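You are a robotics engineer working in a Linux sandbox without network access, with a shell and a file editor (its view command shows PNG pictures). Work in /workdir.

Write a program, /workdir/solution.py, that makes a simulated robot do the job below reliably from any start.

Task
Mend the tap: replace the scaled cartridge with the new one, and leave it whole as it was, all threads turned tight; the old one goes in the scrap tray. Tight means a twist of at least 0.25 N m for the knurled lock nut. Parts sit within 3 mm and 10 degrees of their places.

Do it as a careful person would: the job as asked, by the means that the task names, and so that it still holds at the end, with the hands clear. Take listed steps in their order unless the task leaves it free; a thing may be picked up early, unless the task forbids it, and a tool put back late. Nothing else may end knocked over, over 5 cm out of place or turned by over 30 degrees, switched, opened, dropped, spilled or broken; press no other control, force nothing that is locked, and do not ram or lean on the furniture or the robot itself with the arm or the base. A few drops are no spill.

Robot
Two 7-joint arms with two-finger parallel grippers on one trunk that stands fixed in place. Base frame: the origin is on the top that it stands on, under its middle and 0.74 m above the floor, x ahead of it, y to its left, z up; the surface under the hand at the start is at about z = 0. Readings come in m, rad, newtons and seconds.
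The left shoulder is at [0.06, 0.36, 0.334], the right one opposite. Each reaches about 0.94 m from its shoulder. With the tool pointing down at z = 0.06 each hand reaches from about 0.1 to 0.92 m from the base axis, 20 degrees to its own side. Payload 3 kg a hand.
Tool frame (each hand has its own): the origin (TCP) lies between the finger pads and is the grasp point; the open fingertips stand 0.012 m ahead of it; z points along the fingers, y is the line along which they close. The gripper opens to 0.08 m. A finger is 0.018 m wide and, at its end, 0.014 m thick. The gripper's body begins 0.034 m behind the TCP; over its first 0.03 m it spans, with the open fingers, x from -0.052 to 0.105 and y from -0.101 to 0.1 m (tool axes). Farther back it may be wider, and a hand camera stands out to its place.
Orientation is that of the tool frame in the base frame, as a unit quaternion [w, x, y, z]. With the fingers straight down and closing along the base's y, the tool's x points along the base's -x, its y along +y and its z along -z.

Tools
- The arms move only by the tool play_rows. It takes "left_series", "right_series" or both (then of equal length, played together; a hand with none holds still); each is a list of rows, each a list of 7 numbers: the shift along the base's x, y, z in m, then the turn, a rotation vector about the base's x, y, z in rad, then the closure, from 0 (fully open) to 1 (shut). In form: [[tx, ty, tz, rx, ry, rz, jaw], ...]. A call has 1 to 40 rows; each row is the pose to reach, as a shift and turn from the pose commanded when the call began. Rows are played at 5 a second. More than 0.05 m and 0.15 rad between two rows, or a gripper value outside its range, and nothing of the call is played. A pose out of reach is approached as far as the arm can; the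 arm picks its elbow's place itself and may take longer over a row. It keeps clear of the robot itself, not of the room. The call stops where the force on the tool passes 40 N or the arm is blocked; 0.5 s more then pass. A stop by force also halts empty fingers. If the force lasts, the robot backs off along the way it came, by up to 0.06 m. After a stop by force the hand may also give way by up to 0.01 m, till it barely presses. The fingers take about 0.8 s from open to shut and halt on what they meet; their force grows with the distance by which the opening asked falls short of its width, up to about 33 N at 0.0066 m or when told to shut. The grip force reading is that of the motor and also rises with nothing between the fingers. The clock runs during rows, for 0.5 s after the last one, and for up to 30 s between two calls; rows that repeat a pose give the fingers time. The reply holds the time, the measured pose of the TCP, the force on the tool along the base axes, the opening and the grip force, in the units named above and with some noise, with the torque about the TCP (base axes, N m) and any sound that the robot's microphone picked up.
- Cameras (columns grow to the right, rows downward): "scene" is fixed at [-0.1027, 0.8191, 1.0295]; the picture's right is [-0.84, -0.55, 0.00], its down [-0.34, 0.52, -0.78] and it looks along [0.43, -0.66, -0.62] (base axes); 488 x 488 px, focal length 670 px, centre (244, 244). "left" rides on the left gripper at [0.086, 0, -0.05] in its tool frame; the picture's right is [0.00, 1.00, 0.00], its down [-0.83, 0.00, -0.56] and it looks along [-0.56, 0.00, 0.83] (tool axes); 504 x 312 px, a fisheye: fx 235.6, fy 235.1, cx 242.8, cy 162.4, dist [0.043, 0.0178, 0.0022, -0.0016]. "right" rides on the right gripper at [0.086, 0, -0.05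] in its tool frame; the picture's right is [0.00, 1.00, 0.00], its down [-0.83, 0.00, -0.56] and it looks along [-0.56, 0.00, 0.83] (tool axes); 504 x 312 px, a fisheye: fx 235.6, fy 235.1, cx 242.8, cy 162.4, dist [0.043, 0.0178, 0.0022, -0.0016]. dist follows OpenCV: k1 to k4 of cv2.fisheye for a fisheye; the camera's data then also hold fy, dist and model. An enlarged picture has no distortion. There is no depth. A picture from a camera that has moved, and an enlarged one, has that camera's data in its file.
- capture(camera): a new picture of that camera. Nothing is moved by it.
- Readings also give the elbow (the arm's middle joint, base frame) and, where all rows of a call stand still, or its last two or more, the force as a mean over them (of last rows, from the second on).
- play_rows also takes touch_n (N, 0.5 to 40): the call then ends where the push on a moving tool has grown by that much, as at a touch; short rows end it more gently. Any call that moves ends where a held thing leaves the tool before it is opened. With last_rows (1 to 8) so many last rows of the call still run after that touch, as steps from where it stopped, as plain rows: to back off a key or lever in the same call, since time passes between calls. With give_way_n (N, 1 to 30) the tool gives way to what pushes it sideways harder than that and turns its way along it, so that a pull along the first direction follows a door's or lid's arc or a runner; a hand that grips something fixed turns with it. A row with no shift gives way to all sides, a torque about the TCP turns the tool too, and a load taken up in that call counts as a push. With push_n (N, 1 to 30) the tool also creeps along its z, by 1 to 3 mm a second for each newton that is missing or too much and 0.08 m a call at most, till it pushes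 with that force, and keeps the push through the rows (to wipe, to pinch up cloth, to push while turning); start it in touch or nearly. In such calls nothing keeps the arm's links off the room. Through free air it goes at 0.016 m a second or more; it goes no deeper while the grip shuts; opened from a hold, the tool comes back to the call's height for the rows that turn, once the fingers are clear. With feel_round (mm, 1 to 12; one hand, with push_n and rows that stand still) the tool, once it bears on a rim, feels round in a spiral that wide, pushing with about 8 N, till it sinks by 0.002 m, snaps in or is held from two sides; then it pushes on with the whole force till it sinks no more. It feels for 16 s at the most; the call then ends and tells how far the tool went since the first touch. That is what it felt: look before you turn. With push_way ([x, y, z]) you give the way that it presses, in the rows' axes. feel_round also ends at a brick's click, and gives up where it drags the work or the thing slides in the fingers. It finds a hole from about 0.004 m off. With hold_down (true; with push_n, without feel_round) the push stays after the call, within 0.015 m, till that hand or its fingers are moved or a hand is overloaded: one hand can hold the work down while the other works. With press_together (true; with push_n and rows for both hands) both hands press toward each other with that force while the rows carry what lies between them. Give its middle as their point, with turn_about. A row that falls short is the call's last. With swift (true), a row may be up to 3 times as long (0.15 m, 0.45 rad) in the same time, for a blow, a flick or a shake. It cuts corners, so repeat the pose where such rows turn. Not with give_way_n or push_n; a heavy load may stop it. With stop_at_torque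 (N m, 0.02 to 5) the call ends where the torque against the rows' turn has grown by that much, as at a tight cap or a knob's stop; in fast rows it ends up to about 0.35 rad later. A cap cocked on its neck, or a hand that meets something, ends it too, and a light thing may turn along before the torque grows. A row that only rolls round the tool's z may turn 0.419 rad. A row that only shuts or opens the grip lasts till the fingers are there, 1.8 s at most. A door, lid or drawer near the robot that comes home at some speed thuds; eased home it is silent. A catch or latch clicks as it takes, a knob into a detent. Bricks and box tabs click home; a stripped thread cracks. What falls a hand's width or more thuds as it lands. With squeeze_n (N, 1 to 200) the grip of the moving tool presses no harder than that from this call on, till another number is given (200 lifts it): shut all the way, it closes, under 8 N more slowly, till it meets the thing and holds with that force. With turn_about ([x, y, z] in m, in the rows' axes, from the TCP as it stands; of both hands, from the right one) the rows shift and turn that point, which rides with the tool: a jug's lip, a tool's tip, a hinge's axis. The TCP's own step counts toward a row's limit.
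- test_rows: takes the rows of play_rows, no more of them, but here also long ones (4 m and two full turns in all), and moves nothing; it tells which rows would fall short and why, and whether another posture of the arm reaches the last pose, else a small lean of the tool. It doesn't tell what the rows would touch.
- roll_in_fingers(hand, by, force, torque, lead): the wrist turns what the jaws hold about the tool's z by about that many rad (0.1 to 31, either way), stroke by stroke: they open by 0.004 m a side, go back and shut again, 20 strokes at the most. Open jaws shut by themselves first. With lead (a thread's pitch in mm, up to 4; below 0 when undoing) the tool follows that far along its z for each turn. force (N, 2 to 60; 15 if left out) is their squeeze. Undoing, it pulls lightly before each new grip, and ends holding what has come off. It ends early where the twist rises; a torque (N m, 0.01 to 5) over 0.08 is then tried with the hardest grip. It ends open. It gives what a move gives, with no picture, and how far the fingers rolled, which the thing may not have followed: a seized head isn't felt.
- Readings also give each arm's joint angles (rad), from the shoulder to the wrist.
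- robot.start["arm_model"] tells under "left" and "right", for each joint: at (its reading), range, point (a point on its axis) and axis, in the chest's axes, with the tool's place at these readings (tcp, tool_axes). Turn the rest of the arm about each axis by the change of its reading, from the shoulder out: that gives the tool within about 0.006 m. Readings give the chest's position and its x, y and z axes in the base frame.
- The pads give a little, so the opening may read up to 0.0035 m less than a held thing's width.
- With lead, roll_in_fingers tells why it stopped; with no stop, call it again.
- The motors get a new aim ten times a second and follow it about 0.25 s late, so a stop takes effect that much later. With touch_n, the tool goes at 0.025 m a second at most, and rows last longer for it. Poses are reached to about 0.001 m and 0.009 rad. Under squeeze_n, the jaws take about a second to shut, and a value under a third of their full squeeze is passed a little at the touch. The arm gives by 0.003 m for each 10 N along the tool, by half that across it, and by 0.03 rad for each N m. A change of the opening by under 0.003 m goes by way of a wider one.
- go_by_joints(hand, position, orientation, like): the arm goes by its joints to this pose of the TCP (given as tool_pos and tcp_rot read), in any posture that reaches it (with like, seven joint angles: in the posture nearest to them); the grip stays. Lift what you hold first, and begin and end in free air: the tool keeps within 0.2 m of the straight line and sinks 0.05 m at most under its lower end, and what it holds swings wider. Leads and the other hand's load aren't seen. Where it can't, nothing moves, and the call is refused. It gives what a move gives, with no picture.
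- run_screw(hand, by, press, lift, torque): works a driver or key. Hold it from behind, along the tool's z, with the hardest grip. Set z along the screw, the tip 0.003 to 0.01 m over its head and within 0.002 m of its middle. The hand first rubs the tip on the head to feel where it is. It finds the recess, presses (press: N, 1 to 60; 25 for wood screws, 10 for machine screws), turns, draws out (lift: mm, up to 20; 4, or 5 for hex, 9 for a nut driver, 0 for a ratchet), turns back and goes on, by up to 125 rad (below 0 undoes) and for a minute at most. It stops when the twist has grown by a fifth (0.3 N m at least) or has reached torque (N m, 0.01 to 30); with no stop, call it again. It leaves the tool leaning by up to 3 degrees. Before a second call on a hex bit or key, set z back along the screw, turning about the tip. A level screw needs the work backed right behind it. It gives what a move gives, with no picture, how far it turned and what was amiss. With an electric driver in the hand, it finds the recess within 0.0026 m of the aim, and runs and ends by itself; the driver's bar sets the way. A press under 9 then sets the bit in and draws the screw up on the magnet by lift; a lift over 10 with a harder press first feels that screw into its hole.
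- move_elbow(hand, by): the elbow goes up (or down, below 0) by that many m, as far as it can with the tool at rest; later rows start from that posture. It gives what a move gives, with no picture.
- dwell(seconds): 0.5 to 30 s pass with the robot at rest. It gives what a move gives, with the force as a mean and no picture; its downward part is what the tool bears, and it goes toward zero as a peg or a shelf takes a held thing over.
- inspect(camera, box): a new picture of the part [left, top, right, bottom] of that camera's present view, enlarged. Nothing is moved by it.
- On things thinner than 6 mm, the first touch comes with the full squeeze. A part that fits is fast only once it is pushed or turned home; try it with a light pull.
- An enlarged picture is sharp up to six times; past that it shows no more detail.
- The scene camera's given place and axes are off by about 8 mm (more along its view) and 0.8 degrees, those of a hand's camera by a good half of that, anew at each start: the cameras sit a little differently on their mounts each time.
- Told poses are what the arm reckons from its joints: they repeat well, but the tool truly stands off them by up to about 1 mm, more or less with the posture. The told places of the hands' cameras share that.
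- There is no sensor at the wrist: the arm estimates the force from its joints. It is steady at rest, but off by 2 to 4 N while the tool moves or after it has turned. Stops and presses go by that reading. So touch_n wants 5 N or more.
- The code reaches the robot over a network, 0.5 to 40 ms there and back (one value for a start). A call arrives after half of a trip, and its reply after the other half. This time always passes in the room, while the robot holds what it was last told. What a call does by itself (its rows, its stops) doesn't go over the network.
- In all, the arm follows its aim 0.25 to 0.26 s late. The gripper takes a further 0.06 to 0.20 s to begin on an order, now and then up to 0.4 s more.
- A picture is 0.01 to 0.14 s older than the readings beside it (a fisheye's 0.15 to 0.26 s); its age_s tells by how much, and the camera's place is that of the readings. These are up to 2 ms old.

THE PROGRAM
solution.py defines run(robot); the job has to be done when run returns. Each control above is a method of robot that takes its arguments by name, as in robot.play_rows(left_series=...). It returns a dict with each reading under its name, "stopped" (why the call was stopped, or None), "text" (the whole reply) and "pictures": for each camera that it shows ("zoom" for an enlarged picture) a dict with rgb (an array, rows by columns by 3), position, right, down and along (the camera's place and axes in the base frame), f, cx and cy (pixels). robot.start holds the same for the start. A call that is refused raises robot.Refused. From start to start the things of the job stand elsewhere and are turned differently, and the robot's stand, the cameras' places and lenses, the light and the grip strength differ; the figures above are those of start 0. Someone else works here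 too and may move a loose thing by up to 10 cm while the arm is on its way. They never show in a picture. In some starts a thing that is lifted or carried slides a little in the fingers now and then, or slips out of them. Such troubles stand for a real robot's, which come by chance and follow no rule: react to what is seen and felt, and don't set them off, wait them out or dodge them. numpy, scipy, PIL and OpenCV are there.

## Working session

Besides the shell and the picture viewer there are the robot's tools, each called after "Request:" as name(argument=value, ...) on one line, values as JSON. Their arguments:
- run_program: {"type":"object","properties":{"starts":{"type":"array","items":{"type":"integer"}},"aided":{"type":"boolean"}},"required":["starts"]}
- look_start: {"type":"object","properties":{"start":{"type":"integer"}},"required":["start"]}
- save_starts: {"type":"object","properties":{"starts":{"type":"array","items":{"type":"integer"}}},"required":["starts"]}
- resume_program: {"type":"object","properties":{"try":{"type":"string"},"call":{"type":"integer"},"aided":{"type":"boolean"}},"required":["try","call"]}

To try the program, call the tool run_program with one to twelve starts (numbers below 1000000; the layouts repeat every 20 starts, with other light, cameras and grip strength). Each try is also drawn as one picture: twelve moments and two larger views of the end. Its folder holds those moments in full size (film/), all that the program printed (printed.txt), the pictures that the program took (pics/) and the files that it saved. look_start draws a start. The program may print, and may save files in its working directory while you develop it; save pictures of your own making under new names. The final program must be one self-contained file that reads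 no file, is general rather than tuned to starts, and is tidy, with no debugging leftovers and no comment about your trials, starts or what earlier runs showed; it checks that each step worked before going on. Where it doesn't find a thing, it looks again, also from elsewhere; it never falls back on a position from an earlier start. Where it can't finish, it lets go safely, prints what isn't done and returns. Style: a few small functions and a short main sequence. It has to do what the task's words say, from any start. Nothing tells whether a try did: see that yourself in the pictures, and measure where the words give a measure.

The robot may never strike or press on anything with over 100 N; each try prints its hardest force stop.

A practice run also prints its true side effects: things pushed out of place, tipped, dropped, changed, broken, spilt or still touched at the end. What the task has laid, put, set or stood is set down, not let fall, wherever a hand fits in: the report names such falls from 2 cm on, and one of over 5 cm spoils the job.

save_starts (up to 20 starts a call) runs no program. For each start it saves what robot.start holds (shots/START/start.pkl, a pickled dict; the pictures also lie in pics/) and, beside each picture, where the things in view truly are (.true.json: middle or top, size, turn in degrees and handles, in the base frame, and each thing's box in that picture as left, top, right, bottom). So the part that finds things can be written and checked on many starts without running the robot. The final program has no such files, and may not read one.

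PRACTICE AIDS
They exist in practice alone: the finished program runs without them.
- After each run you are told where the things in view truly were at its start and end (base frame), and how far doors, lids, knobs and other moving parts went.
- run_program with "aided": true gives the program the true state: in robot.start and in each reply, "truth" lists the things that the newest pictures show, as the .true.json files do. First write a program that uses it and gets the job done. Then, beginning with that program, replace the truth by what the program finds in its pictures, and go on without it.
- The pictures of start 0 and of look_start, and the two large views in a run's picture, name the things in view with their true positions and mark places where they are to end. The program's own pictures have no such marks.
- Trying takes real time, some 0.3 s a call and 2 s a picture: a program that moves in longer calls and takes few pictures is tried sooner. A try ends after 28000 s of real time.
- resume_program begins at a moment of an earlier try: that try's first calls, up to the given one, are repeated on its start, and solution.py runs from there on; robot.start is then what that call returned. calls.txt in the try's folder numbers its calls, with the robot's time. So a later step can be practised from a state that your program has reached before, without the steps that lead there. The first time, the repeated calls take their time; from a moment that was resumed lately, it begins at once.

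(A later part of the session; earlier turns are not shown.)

Request:
resume_program(try="009_start1", call=183, aided=true)

```text
start 1: the program ran to its end; ended at 479 s after 44 calls; force stops 0; side effects: hk lock nut is still touched; picture: runs/011_start1/film.png
truly, at the start (base frame, m): new cartridge middle [0.449, 0.026, 0.037], turned -134.0 degrees; tap lever middle [0.349, 0.15, 0.14], turned -90.0 degrees; dome cover middle [0.375, 0.15, 0.1], turned -90.0 degrees; scrap top [0.284, -0.076, 0.004], turned 127.0 degrees; leaflet middle [0.622, 0.068, 0.133], turned -96.0 degrees; tool box lid middle [0.664, 0.67, 0.167], turned to -0.0 degrees (shut 0.0, open 105.0); scrap tray middle [0.284, -0.076, 0.015], turned 127.0 degrees
truly, at the end (base frame, m): new cartridge middle [0.374, 0.15, 0.102], turned -93.0 degrees; heat limit ring middle [0.34, 0.311, 0.005], turned -90.0 degrees; stem adapter middle [0.26, 0.199, 0.011], turned -90.0 degrees; tap lever middle [0.195, 0.1, 0.012], turned -90.0 degrees; knurled lock nut middle [0.375, 0.15, 0.093], turned -28.0 degrees; dome cover middle [0.42, 0.311, 0.026], turned -90.0 degrees; scaled cartridge middle [0.282, -0.076, 0.041], turned -90.0 degrees; scrap top [0.284, -0.076, 0.004], turned 127.0 degrees; leaflet middle [0.622, 0.068, 0.133], turned -96.0 degrees; scrap tray middle [0.284, -0.076, 0.015], turned 127.0 degrees; tool box lid middle [0.664, 0.67, 0.167], turned to -0.0 degrees (shut 0.0, open 105.0)
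truly, parts that move: tool box lid turns from 0 (shut) to 105 (open) degrees: -0 at the start, -0 to -0 on the way, -0 at the end
 [0.17, 0.22, 0.01];[0.3745 0.1505 0.1052] [0.2, 0.23, 0.06];[0.3745 0.1505 0.1052] [0.13, 0.24, 0.02];[0.3745 0.1505 0.1052] [0.16, 0.21, 0.01];
 -130.3 Mz 0.03 F [-3.1, -1.7, 2.7] [0.375  0.1501 0.1052] nut -155.0 
do -147.2 Mz 0.05 F [4.7, -2.1, 0.8] [0.375  0.1501 0.1051] nut -172.0 
do -164.5 Mz -0.25 F [0.2, -0.7, -0.8] [0.375  0.1501 0.105 ] nut 170.0 
do 178.2 Mz 0.18 F [1.4, -6.0, 3.3] [0.375  0.1501 0.1049] nut 153.0 
do 161.2 Mz 0.12 F [0.6, -2.5, 2.2] [0.3752 0.1497 0.1047] nut 136.0 
do 143.8 Mz -0.1 F [3.7, -5.2, 3.9] [0.3752 0.1497 0.1046] nut 119.0 
do 126.9 Mz 0.14 F [0.6, -4.7, 1.7] [0.3752 0.1497 0.1045] nut 102.0 
do 109.8 Mz -0.01 F [1.4, -3.6, 3.1] [0.3751 0.1498 0.1045] nut 85.0 
do 92.5 Mz 0.09 F [1.7, -3.5, 0.2] [0.3751 0.1498 0.1044] nut 68.0 
do 75.5 Mz 0.23 F [2.5, -3.0, 0.6] [0.3752 0.1498 0.1043] nut 51.0 
do 58.2 Mz 0.21 F [3.8, -1.5, -1.7] [0.3752 0.1498 0.1042] nut 34.0 
do 41.0 Mz 0.0 F [3.1, -3.4, 1.3] [0.3752 0.1498 0.1042] nut 16.0 
do 24.1 Mz 0.25 F [4.7, -1.2, -0.7] [0.3749 0.1498 0.104 ] nut 0.0 
do 7.1 Mz 0.35 F [0.0, -3.0, 1.1] [0.3744 0.1497 0.104 ] nut -16.0 
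do -10.1 Mz 0.5 F [0.2, -4.5, -2.2] [0.3746 0.1498 0.104 ] nut -28.0 
do -11.9 Mz 0.51 F [1.4, -4.7, -0.8] [0.3748 0.1498 0.1048] nut -29.0 
do -13.6 Mz 0.36 F [2.0, -5.5, -1.4] [0.3744 0.1499 0.1048] nut -29.0 
do -15.7 Mz 0.27 F [1.2, -2.3, -2.2] [0.3743 0.1499 0.1048] nut -29.0 
do -17.1 Mz 0.21 F [0.5, -2.4, -0.5] [0.3742 0.1499 0.1049] nut -29.0 
do -18.3 Mz 0.49 F [-1.6, -3.0, -0.7] [0.374  0.1501 0.1049] nut -29.0 
do -19.9 Mz 0.51 F [-1.3, -3.7, -1.8] [0.3739 0.1501 0.1048] nut -29.0 
do -21.8 Mz 0.49 F [1.2, -4.1, -0.1] [0.3745 0.1499 0.1048] nut -29.0 
do -23.5 Mz 0.25 F [1.5, -1.9, -0.2] [0.3744 0.15   0.1048] nut -29.0 
[]
undo -23.1 Mz -0.31 F [2.3, -0.8, -1.5] [0.3745 0.1499 0.1048] nut -28.0 
undo -21.4 Mz -0.19 F [2.6, -0.3, -1.5] [0.3747 0.1498 0.1048] nut -28.0 
undo -19.6 Mz -0.23 F [-0.3, -1.5, -1.5] [0.3743 0.15   0.1048] nut -28.0 
undo -18.4 Mz -0.32 F [0.7, -1.8, -1.3] [0.3743 0.1499 0.1048] nut -28.0 
undo -16.7 Mz -0.5 F [3.1, -2.1, -1.8] [0.3748 0.1499 0.1047] nut -28.0 
undo -14.9 Mz -0.39 F [0.8, -3.6, 0.1] [0.3743 0.1501 0.1047] nut -28.0 
undo -13.3 Mz -0.39 F [2.6, -2.5, -1.0] [0.3745 0.15   0.1047] nut -28.0 
undo -11.3 Mz -0.37 F [2.9, -2.0, -1.0] [0.3746 0.15   0.1047] nut -28.0 
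undo -9.5 Mz -0.24 F [3.2, -0.9, -1.1] [0.3746 0.15   0.1047] nut -28.0 
undo -7.8 Mz -0.33 F [1.2, -1.5, -0.8] [0.3746 0.15   0.1047] nut -28.0
```

```bash
cd /workdir; head -4 runs/011_start1/printed.txt
```

```text
 t 431.9 pos [0.3745, 0.1506, 0.1052] rot [   0.      0.   -129.95] F [-3.9, 2.1, 1.8] M [0.17, 0.25, 0.08] w 0.0667 g 0.0 stop 
[0.3746 0.1505 0.1052] [0.2, 0.24, 0.06];[0.3746 0.1505 0.1052] [0.16, 0.21, 0.05];[0.3746 0.1505 0.1052] [0.11, 0.24, 0.06];[0.3746 0.1505 0.1052] [0.16, 0.22, 0.04];[0.3746 0.1505 0.1052] [0.17, 0.22, 0.01];[0.3745 0.1505 0.1052] [0.2, 0.23, 0.06];[0.3745 0.1505 0.1052] [0.13, 0.24, 0.02];[0.3745 0.1505 0.1052] [0.16, 0.21, 0.01];
 -130.3 Mz 0.03 F [-3.1, -1.7, 2.7] [0.375  0.1501 0.1052] nut -155.0 
do -147.2 Mz 0.05 F [4.7, -2.1, 0.8] [0.375  0.1501 0.1051] nut -172.0 
```

```bash
cd /workdir
cat > spy.py <<'E'
"""dev wrapper: logs truth changes, stores pictures with truth + readings"""
import numpy as np, pickle, os
from scipy.spatial.transform import Rotation as Rot
SKIP=('tool box','tool box lid','scrap')
class Spy:
    def __init__(s,robot,save=True):
        s.robot=robot;s.start=robot.start;s.Refused=robot.Refused;s.n=0;s.T={};s.read=robot.start;s.tag='';s.rel={};s.save=save;s.shots=[];s.rest={}
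        s.note(robot.start,'start')
    def note(s,r,name):
        if 'left_tool_pos' in r: s.read=r
        ex=[l for l in r['text'].split('\n') if not l.startswith(('left','right','chest','time_s','stops so','taken')) and 'f, cx' not in l and 'as much as was asked' not in l]
        if ex: print('   !!',s.n,ex)
        for t in r.get('truth') or []:
            n=t['name']
            if n in SKIP or 'centre' not in t or 'yaw' not in t: continue
            s.T[n]=t;c=np.array(t['centre'])
            held=None
            for d in('left','right'):
                p=np.array(s.read[d+'_tool_pos'])
                if s.read[d+'_gripper_force']>8 and s.read[d+'_width']>0.003 and np.linalg.norm(p-c)<0.06: held=d
            old=s.rest.get(n);s.rest.setdefault(n,t)
            moved=old is not None and (np.abs(c-old['centre']).max()>0.0025 or abs((t['yaw']-old['yaw']+180)%360-180)>6 or abs(t['tilt']-old['tilt'])>3)
            if held:
                R=Rot.from_quat(s.read[held+'_tcp_rot'],scalar_first=True);yaw=(R*Rot.from_quat([0,1,0,0]).inv()).as_euler('ZYX',degrees=True)[0]
                rel=np.r_[R.inv().apply(c-s.read[held+'_tool_pos'])*1000,(t['yaw']+90-yaw+180)%360-180,t['tilt']]
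                if n in s.rel and moved:
                    d=rel-s.rel[n];d[3]=(d[3]+180)%360-180
                    if np.abs(d[:3]).max()>1.6 or (abs(d[3])>2.5 and 'nut' not in n) or abs(d[4])>1.5: print('   ~~',s.n,s.read['time_s'],n,'in hand',s.rel[n].round(1),'->',rel.round(1),'at',t['centre']);s.rel[n]=rel
                elif n not in s.rel or not s.T[n].get('m'): s.rel[n]=rel
            else:
                was=s.rel.pop(n,None)
                if moved: print('   **',s.n,s.read['time_s'],n,'LOST' if was is not None else 'MOVED',old['centre'],old['yaw'],'->',t['centre'],t['yaw'],'tilt',t['tilt'])
            if moved: s.rest[n]=t
        if s.save and name!='start':
            for k,p in r.get('pictures',{}).items():
                pickle.dump(dict(pic=p,tag=s.tag,truth=dict(s.T),read={a:b for a,b in s.read.items() if a not in('pictures','truth','text','arm_model')}),open('shot_%03d.pkl'%s.n,'wb'))
    def __getattr__(s,name):
        def f(**k):
            r=getattr(s.robot,name)(**k);s.n+=1;s.note(r,name);return r
        return f
np.set_printoptions(suppress=True,linewidth=200)
E
cat > aided.py <<'E'
import numpy as np
from scipy.spatial.transform import Rotation
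DOWN = Rotation.from_quat([0, 1, 0, 0])
SHOULDER = {'left': np.array([0.06, 0.36]), 'right': np.array([0.06, -0.36])}
YAW_RANGE = {'left': np.radians([-200, 110]), 'right': np.radians([-110, 200])}
def wrap(a, period=2*np.pi): return (a + period/2) % period - period/2
def rotation(pose): return Rotation.from_euler('ZYX', pose[3:]) * DOWN
class Hand:
    def __init__(s, robot, side):
        s.robot, s.side, s.reply = robot, side, robot.start
        s.aim = np.zeros(6); s.aim = s.pose(); s.opening = 0.08
    def read(s, name): return np.array(s.reply[f'{s.side}_{name}'])
    def pose(s):
        e = (Rotation.from_quat(s.read('tcp_rot'), scalar_first=True) * DOWN.inv()).as_euler('ZYX')
        e[0] = s.aim[3] + wrap(e[0] - s.aim[3])
        return np.r_[s.read('tool_pos'), e]
    def yaw_range(s, xy):
        d = np.asarray(xy)[:2] - SHOULDER[s.side]
        return np.arctan2(d[1], d[0]) + YAW_RANGE[s.side]
    def play(s, poses, **options):
        for i in range(0, len(poses), 40):
            part = poses[i:i+40]
            rows = [[*(p[:3]-s.aim[:3]), *(rotation(p)*rotation(s.aim).inv()).as_rotvec(), 1-s.opening/0.08] for p in part]
            s.reply = s.robot.play_rows(**{s.side+'_series': np.array(rows).tolist()}, **options)
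            if s.reply['stopped']:
                m = s.pose()
                if "row's line" in s.reply['stopped']:
                    s.aim = min(part, key=lambda p: np.linalg.norm(p[:3]-m[:3])).copy(); s.aim[2] = m[2]
                else: s.aim = m
                return False
            s.aim = part[-1].copy()
        return True
    def go(s, *goals, step=0.04, turn=0.14, **options):
        poses = [s.aim]
        for g in goals:
            g = np.r_[g, poses[-1][3], 0, 0] if len(g) == 3 else np.r_[g, np.zeros(6-len(g))]
            d = g - poses[-1]
            n = int(np.ceil(max(np.linalg.norm(d[:3])/step, np.linalg.norm(d[3:])/turn, 1e-6)))
            poses += list(np.linspace(poses[-1], g, n+1)[1:])
        return s.play(poses[1:], **options)
    def grip(s, opening):
        s.opening = opening; s.play([s.aim]); return float(s.read('width'))
    def capture(s, tag):
        s.robot.tag = tag; return s.robot.capture(camera=s.side)['pictures'][s.side]
    def zoom(s, tag, p, radius):
        s.robot.tag = tag
        q = s.pose(); R = rotation(q); v = R.inv().apply(np.array(p)-q[:3]) - [0.086, 0, -0.05]
        x, y, z = v[1], -0.8269*v[0]-0.5624*v[2], -0.5624*v[0]+0.8269*v[2]
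        th = np.arctan2(np.hypot(x, y), z); td = th*(1+0.043*th**2+0.0178*th**4)
        u = 242.8+235.6*td*x/np.hypot(x, y); w = 162.4+235.1*td*y/np.hypot(x, y)
        h = int(np.clip(245*radius/np.linalg.norm(v), 42, 156)); u = int(np.clip(u, h, 504-h)); w = int(np.clip(w, h, 312-h))
        return s.robot.inspect(camera=s.side, box=[u-h, w-h, u+h, w+h])['pictures']['zoom']
# name: seat z, height, radius, grip height, grip width
PARTS = {'tap lever': (.127, .024, .02, .0145, .04), 'stem adapter': (.121, .022, .011, .019, .0145), 'dome cover': (.074, .052, .0255, .036, .051),
         'heat limit ring': (.110, .009, .0152, .0137, .030), 'knurled lock nut': (.0812, .033, .022, .026, .044), 'thrust ring': (.098, .008, .0146, .0135, .029),
         'scaled cartridge': (.066, .073, .018, .0685, .008), 'new cartridge': (.066, .073, .018, .0685, .008)}
def clearance(obs, xy, z, yaw, opening):
    d = obs[:, :2] - xy; c, s = np.cos(yaw), np.sin(yaw)
    x = -(c*d[:, 0]+s*d[:, 1]); y = np.abs(-s*d[:, 0]+c*d[:, 1]); best = 1
    for x0, x1, w, up in [(-.01, .01, opening/2+.016, -.012), (-.012, .012, opening/2+.03, .008), (-.052, .04, .102, .034), (0, .11, .03, .034)]:
        flat = np.hypot(np.maximum(0, np.maximum(x0-x, x-x1)), np.maximum(0, y-w)) - obs[:, 2]
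        best = min(best, np.maximum(flat, 2*(z+up-obs[:, 3])).min())
    return best
class Job:
    def __init__(s, robot, pics):
        s.robot = robot; s.pics = pics; T = robot.T
        s.tap = np.array(T['dome cover']['centre'][:2])
        side = 'right' if s.tap[1] < 0.175 else 'left'
        s.h = Hand(robot, side); o = Hand(robot, 'left' if side == 'right' else 'right')
        o.go([*o.aim[:2], .42], [.33, .62*np.sign(SHOULDER[o.side][1]), .42])
        s.out = ['new cartridge']
    def where(s, n):
        t = s.robot.T[n]; yaw = np.radians(t['yaw']+90)
        off = {'tap lever': .026, 'new cartridge': .0014, 'scaled cartridge': .0014}.get(n, 0)
        return np.array(t['centre'][:2]) + off*np.array([np.cos(yaw), np.sin(yaw)]), yaw
    def shape(s, n, xy, yaw):
        o = [[*xy, PARTS[n][2], PARTS[n][1]]]
        if n == 'tap lever': o += [[*(xy-k*np.array([np.cos(yaw), np.sin(yaw)])), .013, .024] for k in (.03, .045, .062)]
        return np.array(o)
    def obstacles(s, skip=()):
        T = s.robot.T; x, y = s.tap
        o = [[x, y, .03, .14], [x, y, .055, .03], [x+.07, y, .035, .02], *[[x-k, y, .014, .07] for k in (.04, .06, .08, .1)], [.06, .36, .13, .5], [.06, -.36, .13, .5], [-.03, 0, .06, .5]]
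        for n, pts in (('scrap tray', [[a, b, .015, .03] for a in np.linspace(-.055, .055, 7) for b in np.linspace(-.04, .04, 5)]), ('leaflet', [[a, -.087+k*.55, .012, k+.03] for a in np.linspace(-.205, .205, 24) for k in (0, .03, .06, .1, .15)])):
            if n in skip: continue
            t = T.get(n); R = Rotation.from_euler('z', t['yaw'], degrees=True).as_matrix()[:2, :2]
            o += [[*(R@p[:2]+t['centre'][:2]), *p[2:]] for p in np.array(pts)]
        for n in s.out:
            if n not in skip: o += list(s.shape(n, *s.where(n)))
        return np.array(o)
    def spot(s, n):
        obs = s.obstacles(); best = (-9, None); P = PARTS[n]
        for x in np.arange(.14, .5, .02):
            for y in s.tap[1]+np.arange(-.36, .37, .02):
                xy = np.array([x, y]); d = np.linalg.norm(xy-SHOULDER[s.h.side])
                if not .3 < d < .72: continue
                lo, hi = s.h.yaw_range(xy)
                for yaw in np.radians([-90, -45, 0, 45, 90]):
                    if not lo < yaw < hi: continue
                    sh = s.shape(n, xy, yaw)
                    gap = (np.linalg.norm(sh[:, None, :2]-obs[:, :2], axis=2)-obs[:, 2]-sh[:, 2:3]).min()
                    c = min(gap-.01, clearance(obs, xy, P[3], yaw, P[4]+.02), .025)
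                    sc = 20*c-np.linalg.norm(xy-s.tap)-.02*abs(yaw)
                    if sc > best[0]: best = (sc, (xy, yaw))
        return best[1]
    def yaw_for(s, n, xy, z, cands, skip, pref=0):
        obs = s.obstacles(skip); lo, hi = s.h.yaw_range(xy)
        c = [lo+(y-lo) % (2*np.pi) for y in cands]
        return max([y for y in c if y < hi], key=lambda y: min(.02, clearance(obs, xy, z, y, PARTS[n][4]+.02))-.002*abs(wrap(y-pref)))
    def look(s, tag, n, foot):
        P = PARTS[n]
        if s.pics: s.h.zoom(tag+':'+n, np.array(foot)+[0, 0, P[1]/2], np.hypot(P[1]/2, P[2])+.012)
    def inhand(s, n):
        if s.h.read('width') < .003: raise RuntimeError('lost '+n)
        s.look('hand', n, s.h.aim[:3]-[0, 0, PARTS[n][3]])
    def twist(s, sign, total, z):
        h = s.h; lo, hi = h.yaw_range(s.tap); a, b = (lo+.3, hi-.3)[::sign]; done = 0
        while done < total:
            h.grip(.062); h.go([*s.tap, z, h.aim[3]]); h.go([*s.tap, z, a], turn=.4); h.grip(0); M = []
            for k in range(1, 5):
                z += sign*.0015*abs(b-a)/2/np.pi/4
                h.go([*s.tap, z, a+(b-a)*k/4]); M.append((float(h.read('moment')[2]), s.robot.T['knurled lock nut']['yaw']))
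            done += abs(b-a); print('  twist', M, h.read('gripper_force'))
        h.grip(.062); h.go([*s.tap, z, 0], turn=.4)
    def remove(s, n):
        h = s.h; seat, H, r, g, w = PARTS[n]
        h.opening = min(.08, w+.02)
        h.go([*h.aim[:2], .2], [*s.tap, .2, 0], [*s.tap, max(.16, seat+g+.04)]); s.look('seat', n, [*s.tap, seat])
        if not s.pics and n not in ('tap lever', 'dome cover', 'knurled lock nut', 'scaled cartridge'): h.capture('x')
        if 'nut' in n:
            h.go([*s.tap, .077+g], step=.015); s.twist(1, 3.7*2*np.pi, .077+g)
        h.go([*s.tap, seat+g], step=.015); print('remove', n, h.grip(0), h.read('gripper_force'), s.robot.n)
        h.go([*s.tap, .15+g], step=.015); s.inhand(n)
        if 'cart' in n:
            xy = np.array(s.robot.T['scrap tray']['centre'][:2]); z = .004; yaw = s.yaw_for(n, xy, g, np.radians(np.arange(-180, 180, 30)), ['scrap tray'])
        else: (xy, yaw), z = s.spot(n), 0
        h.go([*xy, .15+g, yaw]); h.go([*xy, z+g+.02]); s.inhand(n)
        h.go([*xy, z+g-.006], touch_n=6, step=.004); print('  set down', xy, round(np.degrees(yaw)), 'dz', round(h.pose()[2]-z-g, 4))
        h.grip(min(.08, w+.02)); s.out.append(n)
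    def fit(s, n):
        h = s.h; seat, H, r, g, w = PARTS[n]
        h.opening = min(.08, w+.02); h.go([*h.aim[:2], .2])
        for _ in range(3):
            xy, py = s.where(n)
            cands = py+np.radians([0, 180] if 'lever' in n else [0, 90, 180, 270]) if 'nut' not in n else np.radians(np.arange(-180, 180, 30))
            lo, hi = h.yaw_range(s.tap)
            cands = [c for c in cands if lo+(c-py-lo) % (2*np.pi) < hi]
            yaw = s.yaw_for(n, xy, g, cands, [n], 0 if 'nut' in n else py)
            h.go([*h.aim[:2], .2], [*xy, .2, yaw], [*xy, g+.05]); s.look('table', n, [*xy, 0]) if s.pics else h.capture('x')
            if np.linalg.norm(s.where(n)[0]-xy) < .002: break
        h.go([*xy, g], step=.015); print('fit', n, h.grip(0), s.robot.n); s.out.remove(n)
        yaw = 0 if 'nut' in n else lo+(yaw-py-lo) % (2*np.pi)
        if n in ('stem adapter', 'tap lever'): yaw += s.where('new cartridge' if 'stem' in n else 'stem adapter')[1]
        top = .086 if 'cart' in n else .143 if 'lever' in n else .139
        h.go([*xy, top+g+.03]); h.go([*s.tap, top+g+.03, yaw]); s.inhand(n)
        if s.pics: h.zoom('target:'+n, [*s.tap, top-.01], .03)
        else: h.capture('x')
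        xy = s.tap+h.aim[:2]-s.where(n)[0]
        if np.linalg.norm(xy-s.tap) < .0012: xy = s.tap
        h.go([*xy, top+g+.006], step=.01)
        h.go([*xy, seat+g-.006], touch_n=10, step=.004); print('  seated dz', round(h.pose()[2]-seat-g, 4), s.robot.T[n]['centre'], s.robot.T[n]['yaw'])
        if h.pose()[2]-seat-g > .004:
            h.play([h.aim]*5, push_n=10, feel_round=3); h.aim = h.pose(); print('  felt dz', round(h.pose()[2]-seat-g, 4))
        if 'nut' in n: s.twist(-1, 3.7*2*np.pi, seat+g)
        h.grip(min(.08, w+.02))
        if s.pics: h.go([*s.tap, max(.16, seat+g+.04)]); s.look('done', n, [*s.tap, seat])
    def run(s):
        h = s.h
        for y in (-.12, .2)[::1 if h.side == 'right' else -1]:
            h.go([*h.aim[:2], .38], [.36, y, .38, 0, .6]); h.capture('survey')
        if s.pics:
            for dx, dy, z, yaw, pitch in [(0, 0, .3, 0, 0), (0, 0, .2, 0, 0), (0, 0, .2, 1.6, 0), (0, 0, .2, 3.14, 0), (0, .05, .19, 0, 0), (0, -.05, .19, 0, 0), (.06, 0, .19, 0, 0), (0, 0, .19, 0, .5), (0, 0, .165, 0, 0)]:
                h.go([*(s.tap+[dx, dy]), z, yaw*(1 if h.side == 'right' else -1), pitch]); h.zoom('calib', [*s.tap, .151], .03)
        names = list(PARTS)
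        for n in names[:7]: s.remove(n)
        for n in [names[7]]+names[5::-1]: s.fit(n)
        h.go([*h.aim[:2], .3]); h.capture('end')
E
cat > solution.py <<'E'
import sys
sys.path.insert(0,'/workdir')
from spy import Spy
import aided
def run(robot):
    aided.Job(Spy(robot),True).run()
E
```

```text
(no output)
```

Request:
run_program(starts=[0], aided=true)

```text
start 0: the program crashed; ended at 218 s after 150 calls; force stops 1, the hardest at 40 N; side effects: hk old cartridge was dropped, not set down; picture: runs/012_start0/film.png
truly, at the start (base frame, m): new cartridge middle [0.208, -0.03, 0.037], turned -42.0 degrees; tap lever middle [0.299, 0.05, 0.14], turned -90.0 degrees; dome cover middle [0.325, 0.05, 0.1], turned -90.0 degrees; scrap top [0.186, -0.169, 0.004], turned -23.0 degrees; leaflet middle [0.559, -0.004, 0.133], turned -92.0 degrees; tool box lid middle [0.614, 0.57, 0.167], turned to -0.0 degrees (shut 0.0, open 105.0)
truly, at the end (base frame, m): new cartridge middle [0.208, -0.03, 0.037], turned -42.0 degrees; thrust ring middle [0.318, -0.191, 0.004], turned -170.0 degrees; heat limit ring middle [0.38, -0.13, 0.005], turned -109.0 degrees; stem adapter middle [0.32, -0.11, 0.011], turned -90.0 degrees; tap lever middle [0.302, 0.172, 0.012], turned -45.0 degrees; knurled lock nut middle [0.141, 0.129, 0.017], turned -61.0 degrees; dome cover middle [0.4, 0.21, 0.026], turned -90.0 degrees; scaled cartridge middle [0.197, -0.149, 0.041], turned 126.0 degrees; scrap top [0.186, -0.169, 0.004], turned -23.0 degrees; leaflet middle [0.559, -0.004, 0.133], turned -92.0 degrees; tool box lid middle [0.614, 0.57, 0.167], turned to -0.0 degrees (shut 0.0, open 105.0); scrap tray middle [0.186, -0.169, 0.015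], turned -23.0 degrees
truly, parts that move: tool box lid turns from 0 (shut) to 105 (open) degrees: -0 at the start, -0 to -0 on the way, -0 at the end
remove tap lever 0.04 32.8 27
  set down [0.32 0.19] 45 dz -0.0014
remove stem adapter 0.0144 32.4 38
  set down [ 0.32 -0.11] 0 dz 0.0
remove dome cover 0.0507 32.7 49
   !! 50 ['heard: pop']
  set down [0.4  0.21] 0 dz 0.0
remove heat limit ring 0.03 32.9 60
   ~~ 63 72.0 heat limit ring in hand [-0.3 -0.8  9.1 -0.2  0. ] -> [  0.4   0.3   8.7 -20.2   0. ] at [0.38, -0.13, 0.155]
  set down [ 0.38 -0.13] 0 dz -0.0003
  twist [(-0.11, -21.0), (-0.16, 48.0), (-0.14, 117.0), (-0.13, -174.0)] 32.6
  twist [(-0.13, -105.0), (-0.23, -36.0), (-0.18, 33.0), (-0.21, 102.0)] 32.7
  twist [(0.03, 171.0), (-0.03, -120.0), (-0.14, -51.0), (0.07, 18.0)] 33.0
  twist [(-0.15, 87.0), (-0.18, 156.0), (-0.19, -135.0), (-0.08, -67.0)] 33.0
  twist [(-0.05, 2.0), (-0.13, 71.0), (-0.01, 140.0), (-0.22, -151.0)] 33.1
remove knurled lock nut 0.0437 33.1 114
  set down [0.14 0.13] 90 dz 0.0005
remove thrust ring 0.0289 32.5 125
   ~~ 126 181.5 thrust ring in hand [ 0.3 -0.2  9.4 -4.3  0. ] -> [  0.4  -0.2   9.5 -35.3   0. ] at [0.325, 0.05, 0.154]
   !! 131 ['stopped in row 7 (right hand): the force on the tool passed its limit at 40 N (the readings are from after the stop); the commanded pose is now the measured one']
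  set down [ 0.32 -0.19] -45 dz 0.0005
remove scaled cartridge 0.0074 33.1 136
  set down [ 0.186 -0.169] 240 dz 0.1357
   !! 143 ['heard: thud']
   ** 143 205.1 scaled cartridge LOST [0.198, -0.149, 0.177] 134.0 -> [0.197, -0.149, 0.041] 126.0 tilt 0
fit new cartridge 0.0 148
Traceback (most recent call last):
  File "solution.py", line 6, in run
    aided.Job(Spy(robot),True).run()
    ~~~~~~~~~~~~~~~~~~~~~~~~~~~~~~^^
  File "/workdir/aided.py", line 175, in run
    for n in [names[7]]+names[5::-1]: s.fit(n)
                                      ~~~~~^^^
  File "/workdir/aided.py", line 154, in fit
    h.go([*xy, top+g+.03]); h.go([*s.tap, top+g+.03, yaw]); s.inhand(n)
                                                            ~~~~~~~~^^^
  File "/workdir/aided.py", line 113, in inhand
    if s.h.read('width') < .003: raise RuntimeError('lost '+n)
                                 ^^^^^^^^^^^^^^^^^^^^^^^^^^^^^
RuntimeError: lost new cartridge
```

```bash
cd /workdir; head -c 2500 runs/012_start0/printed.txt; df -h /workdir; du -sh runs/012_start0
```

```text
remove tap lever 0.04 32.8 27
  set down [0.32 0.19] 45 dz -0.0014
remove stem adapter 0.0144 32.4 38
  set down [ 0.32 -0.11] 0 dz 0.0
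remove dome cover 0.0507 32.7 49
   !! 50 ['heard: pop']
  set down [0.4  0.21] 0 dz 0.0
remove heat limit ring 0.03 32.9 60
   ~~ 63 72.0 heat limit ring in hand [-0.3 -0.8  9.1 -0.2  0. ] -> [  0.4   0.3   8.7 -20.2   0. ] at [0.38, -0.13, 0.155]
  set down [ 0.38 -0.13] 0 dz -0.0003
  twist [(-0.11, -21.0), (-0.16, 48.0), (-0.14, 117.0), (-0.13, -174.0)] 32.6
  twist [(-0.13, -105.0), (-0.23, -36.0), (-0.18, 33.0), (-0.21, 102.0)] 32.7
  twist [(0.03, 171.0), (-0.03, -120.0), (-0.14, -51.0), (0.07, 18.0)] 33.0
  twist [(-0.15, 87.0), (-0.18, 156.0), (-0.19, -135.0), (-0.08, -67.0)] 33.0
  twist [(-0.05, 2.0), (-0.13, 71.0), (-0.01, 140.0), (-0.22, -151.0)] 33.1
remove knurled lock nut 0.0437 33.1 114
  set down [0.14 0.13] 90 dz 0.0005
remove thrust ring 0.0289 32.5 125
   ~~ 126 181.5 thrust ring in hand [ 0.3 -0.2  9.4 -4.3  0. ] -> [  0.4  -0.2   9.5 -35.3   0. ] at [0.325, 0.05, 0.154]
   !! 131 ['stopped in row 7 (right hand): the force on the tool passed its limit at 40 N (the readings are from after the stop); the commanded pose is now the measured one']
  set down [ 0.32 -0.19] -45 dz 0.0005
remove scaled cartridge 0.0074 33.1 136
  set down [ 0.186 -0.169] 240 dz 0.1357
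   !! 143 ['heard: thud']
   ** 143 205.1 scaled cartridge LOST [0.198, -0.149, 0.177] 134.0 -> [0.197, -0.149, 0.041] 126.0 tilt 0
fit new cartridge 0.0 148
Traceback (most recent call last):
  File "solution.py", line 6, in run
    aided.Job(Spy(robot),True).run()
    ~~~~~~~~~~~~~~~~~~~~~~~~~~~~~~^^
  File "/workdir/aided.py", line 175, in run
    for n in [names[7]]+names[5::-1]: s.fit(n)
                                      ~~~~~^^^
  File "/workdir/aided.py", line 154, in fit
    h.go([*xy, top+g+.03]); h.go([*s.tap, top+g+.03, yaw]); s.inhand(n)
                                                            ~~~~~~~~^^^
  File "/workdir/aided.py", line 113, in inhand
    if s.h.read('width') < .003: raise RuntimeError('lost '+n)
                                 ^^^^^^^^^^^^^^^^^^^^^^^^^^^^^
RuntimeError: lost new cartridge
Filesystem      Size  Used Avail Use% Mounted on
/dev/vda        252G  1.5G   80G   2% /
37M	runs/012_start0
```

```bash
cd /workdir; cat > tools/shots.py <<'E'
import pickle,glob,sys,re
import numpy as np
from PIL import Image, ImageDraw
def load(run,pat=''):
    out=[]
    for f in sorted(glob.glob(f'/workdir/runs/{run}*/shot_*.pkl')):
        s=pickle.load(open(f,'rb'));s['id']=f.split('/')[-2]+':'+f.split('_')[-1][:-4]
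        if re.search(pat,s['id']+' '+s['tag']): out.append(s)
    return out
def sheet(ims,labels,out='/tmp/m.png',cols=5,size=330):
    hs=[int(size*im.shape[0]/im.shape[1]) for im in ims];H=min(max(hs),size)
    M=Image.new('RGB',(size*min(cols,len(ims)),H*((len(ims)+cols-1)//cols)));d=ImageDraw.Draw(M)
    for i,(im,l) in enumerate(zip(ims,labels)):
        k=size/max(im.shape[:2])
        M.paste(Image.fromarray(im).resize((int(im.shape[1]*k),int(im.shape[0]*k)),Image.LANCZOS),((i%cols)*size,(i//cols)*H));d.text(((i%cols)*size+2,(i//cols)*H+2),l,fill=(255,255,0))
    M.save(out)
if __name__=='__main__':
    S=load(sys.argv[1],sys.argv[2]);print(len(S))
    sheet([s['pic']['rgb'] for s in S],[s['id']+' '+s['tag'] for s in S],cols=int(sys.argv[3]),size=int(sys.argv[4]))
E
python3 tools/shots.py 012 'survey|hand:heat|hand:thrust|hand:scaled|table' 4 400; python3 -c "
import sys;sys.path.insert(0,'tools')
from shots import *
for s in load('012','hand:thrust|hand:scaled|table|hand:new'): r=s['read'];print(s['id'],s['tag'],r['right_tool_pos'],r['right_tcp_rot'],r['right_joint angles'],r['right_elbow'])
"
```

```text
9
012_start0:127 hand:thrust ring [0.3254, 0.0502, 0.1635] [-0.002, -0.003, 1.0, 0.002] [0.307, 0.133, 0.677, 2.433, -0.138, 0.609, 1.089] [0.1449, -0.2791, 0.639]
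012_start0:130 hand:thrust ring [0.3201, -0.1901, 0.0339] [0.0, 0.382, 0.924, 0.0] [0.297, 0.227, 0.079, 2.896, -0.773, 0.026, 1.93] [0.2029, -0.309, 0.6232]
012_start0:138 hand:scaled cartridge [0.3251, 0.05, 0.2189] [0.0, 0.0, 1.0, -0.002] [0.316, -0.014, 0.681, 2.403, 0.012, 0.752, 0.99] [0.0998, -0.2919, 0.651]
012_start0:141 hand:scaled cartridge [0.1962, -0.151, 0.2153] [0.003, 0.929, 0.37, -0.002] [0.166, -1.316, 1.03, 3.033, 1.002, 1.375, -3.637] [-0.243, -0.3391, 0.4551]
012_start0:146 table:new cartridge [0.2199, -0.0092, 0.2605] [0.003, -0.271, 0.962, 0.004] [-0.173, -1.187, 1.192, 2.594, 1.065, 1.422, -0.213] [-0.2039, -0.2361, 0.4812]
```

View /tmp/m.png

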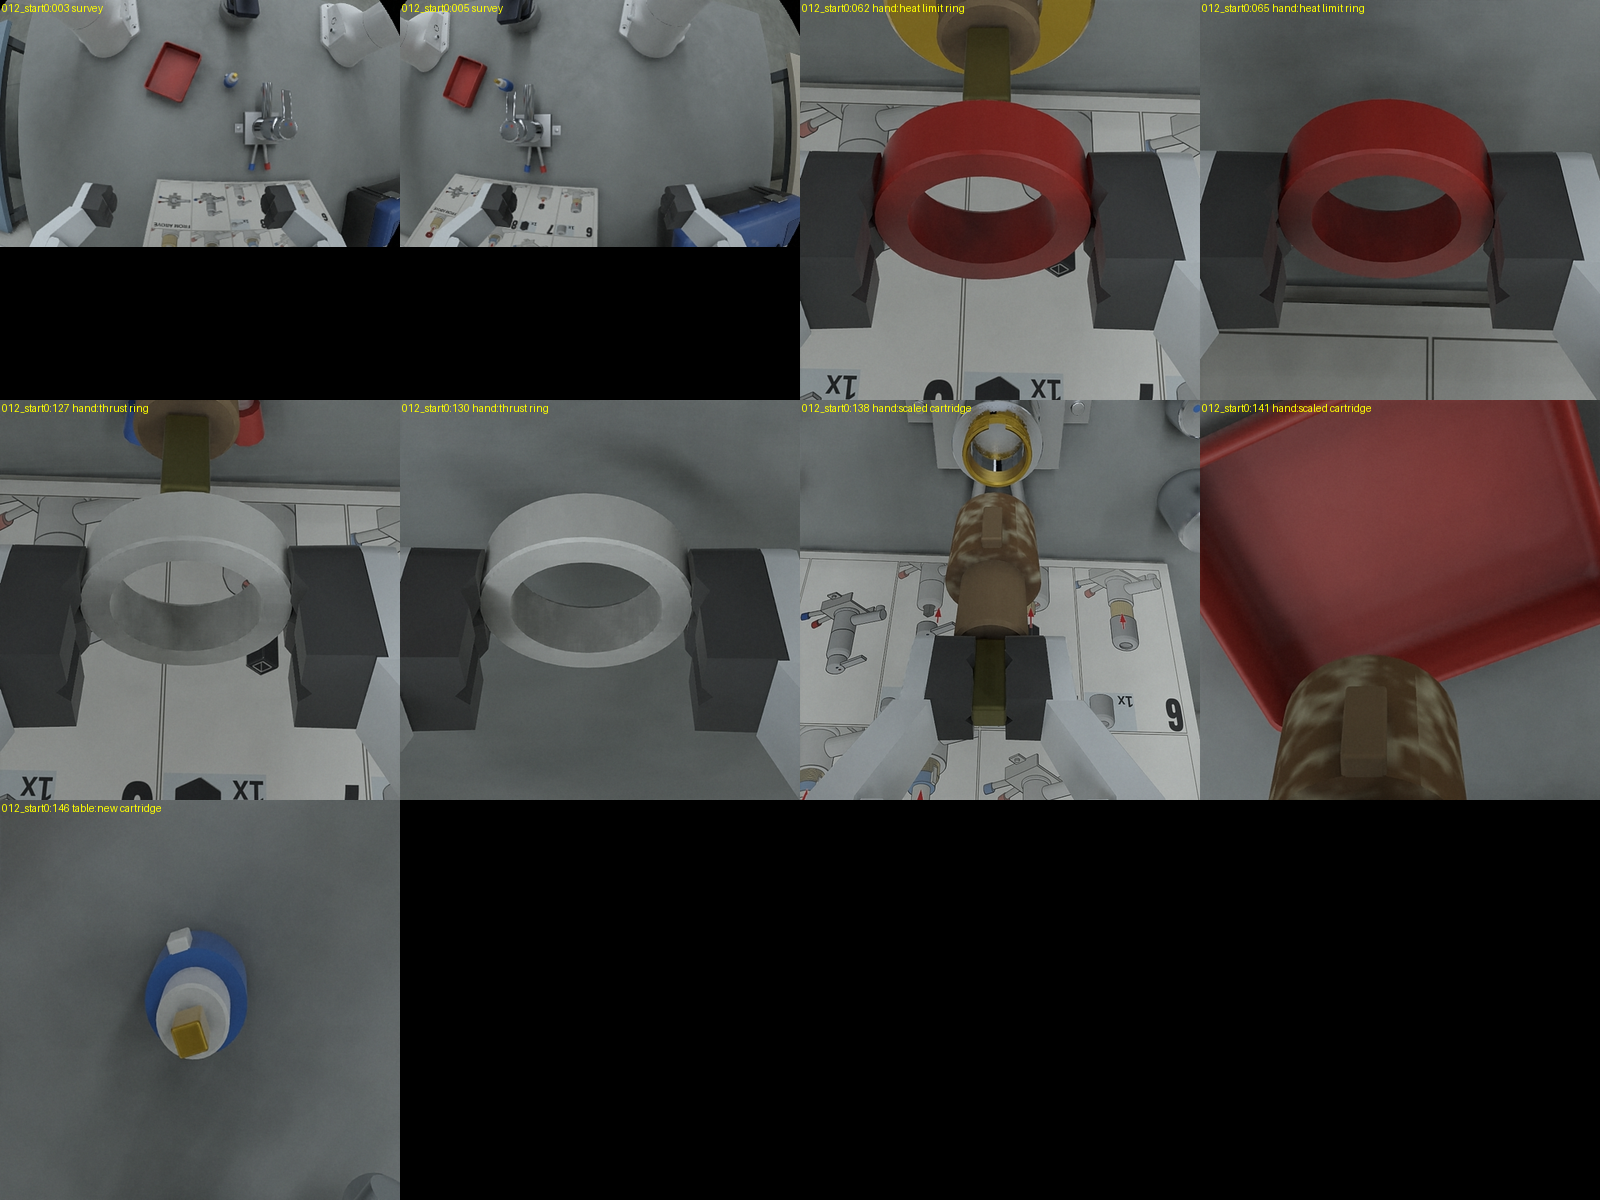

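```bash
cd /workdir; python3 - <<'E'
s=open('aided.py').read()
s=s.replace("side = 'right' if s.tap[1] < 0.175 else 'left'","""pts = np.array([s.tap, T['new cartridge']['centre'][:2], [t for t in robot.start['truth'] if t['name']=='scrap'][0]['top'][:2]])
        side = min(SHOULDER, key=lambda k: np.abs(np.linalg.norm(pts-SHOULDER[k], axis=1)-.53).max()); print(side)""")
s=s.replace("h.go([*xy, z+g+.02]); s.inhand(n)\n        h.go([*xy, z+g-.006], touch_n=6, step=.004)","h.go([*xy, z+g+.02], [*xy, z+g+.008]); s.inhand(n)\n        h.go([*xy, z+g-.004], touch_n=6, step=.0015)")
s=s.replace("if not .3 < d < .72","if not .33 < d < .74")
open('aided.py','w').write(s)
E
```

```text
(no output)
```

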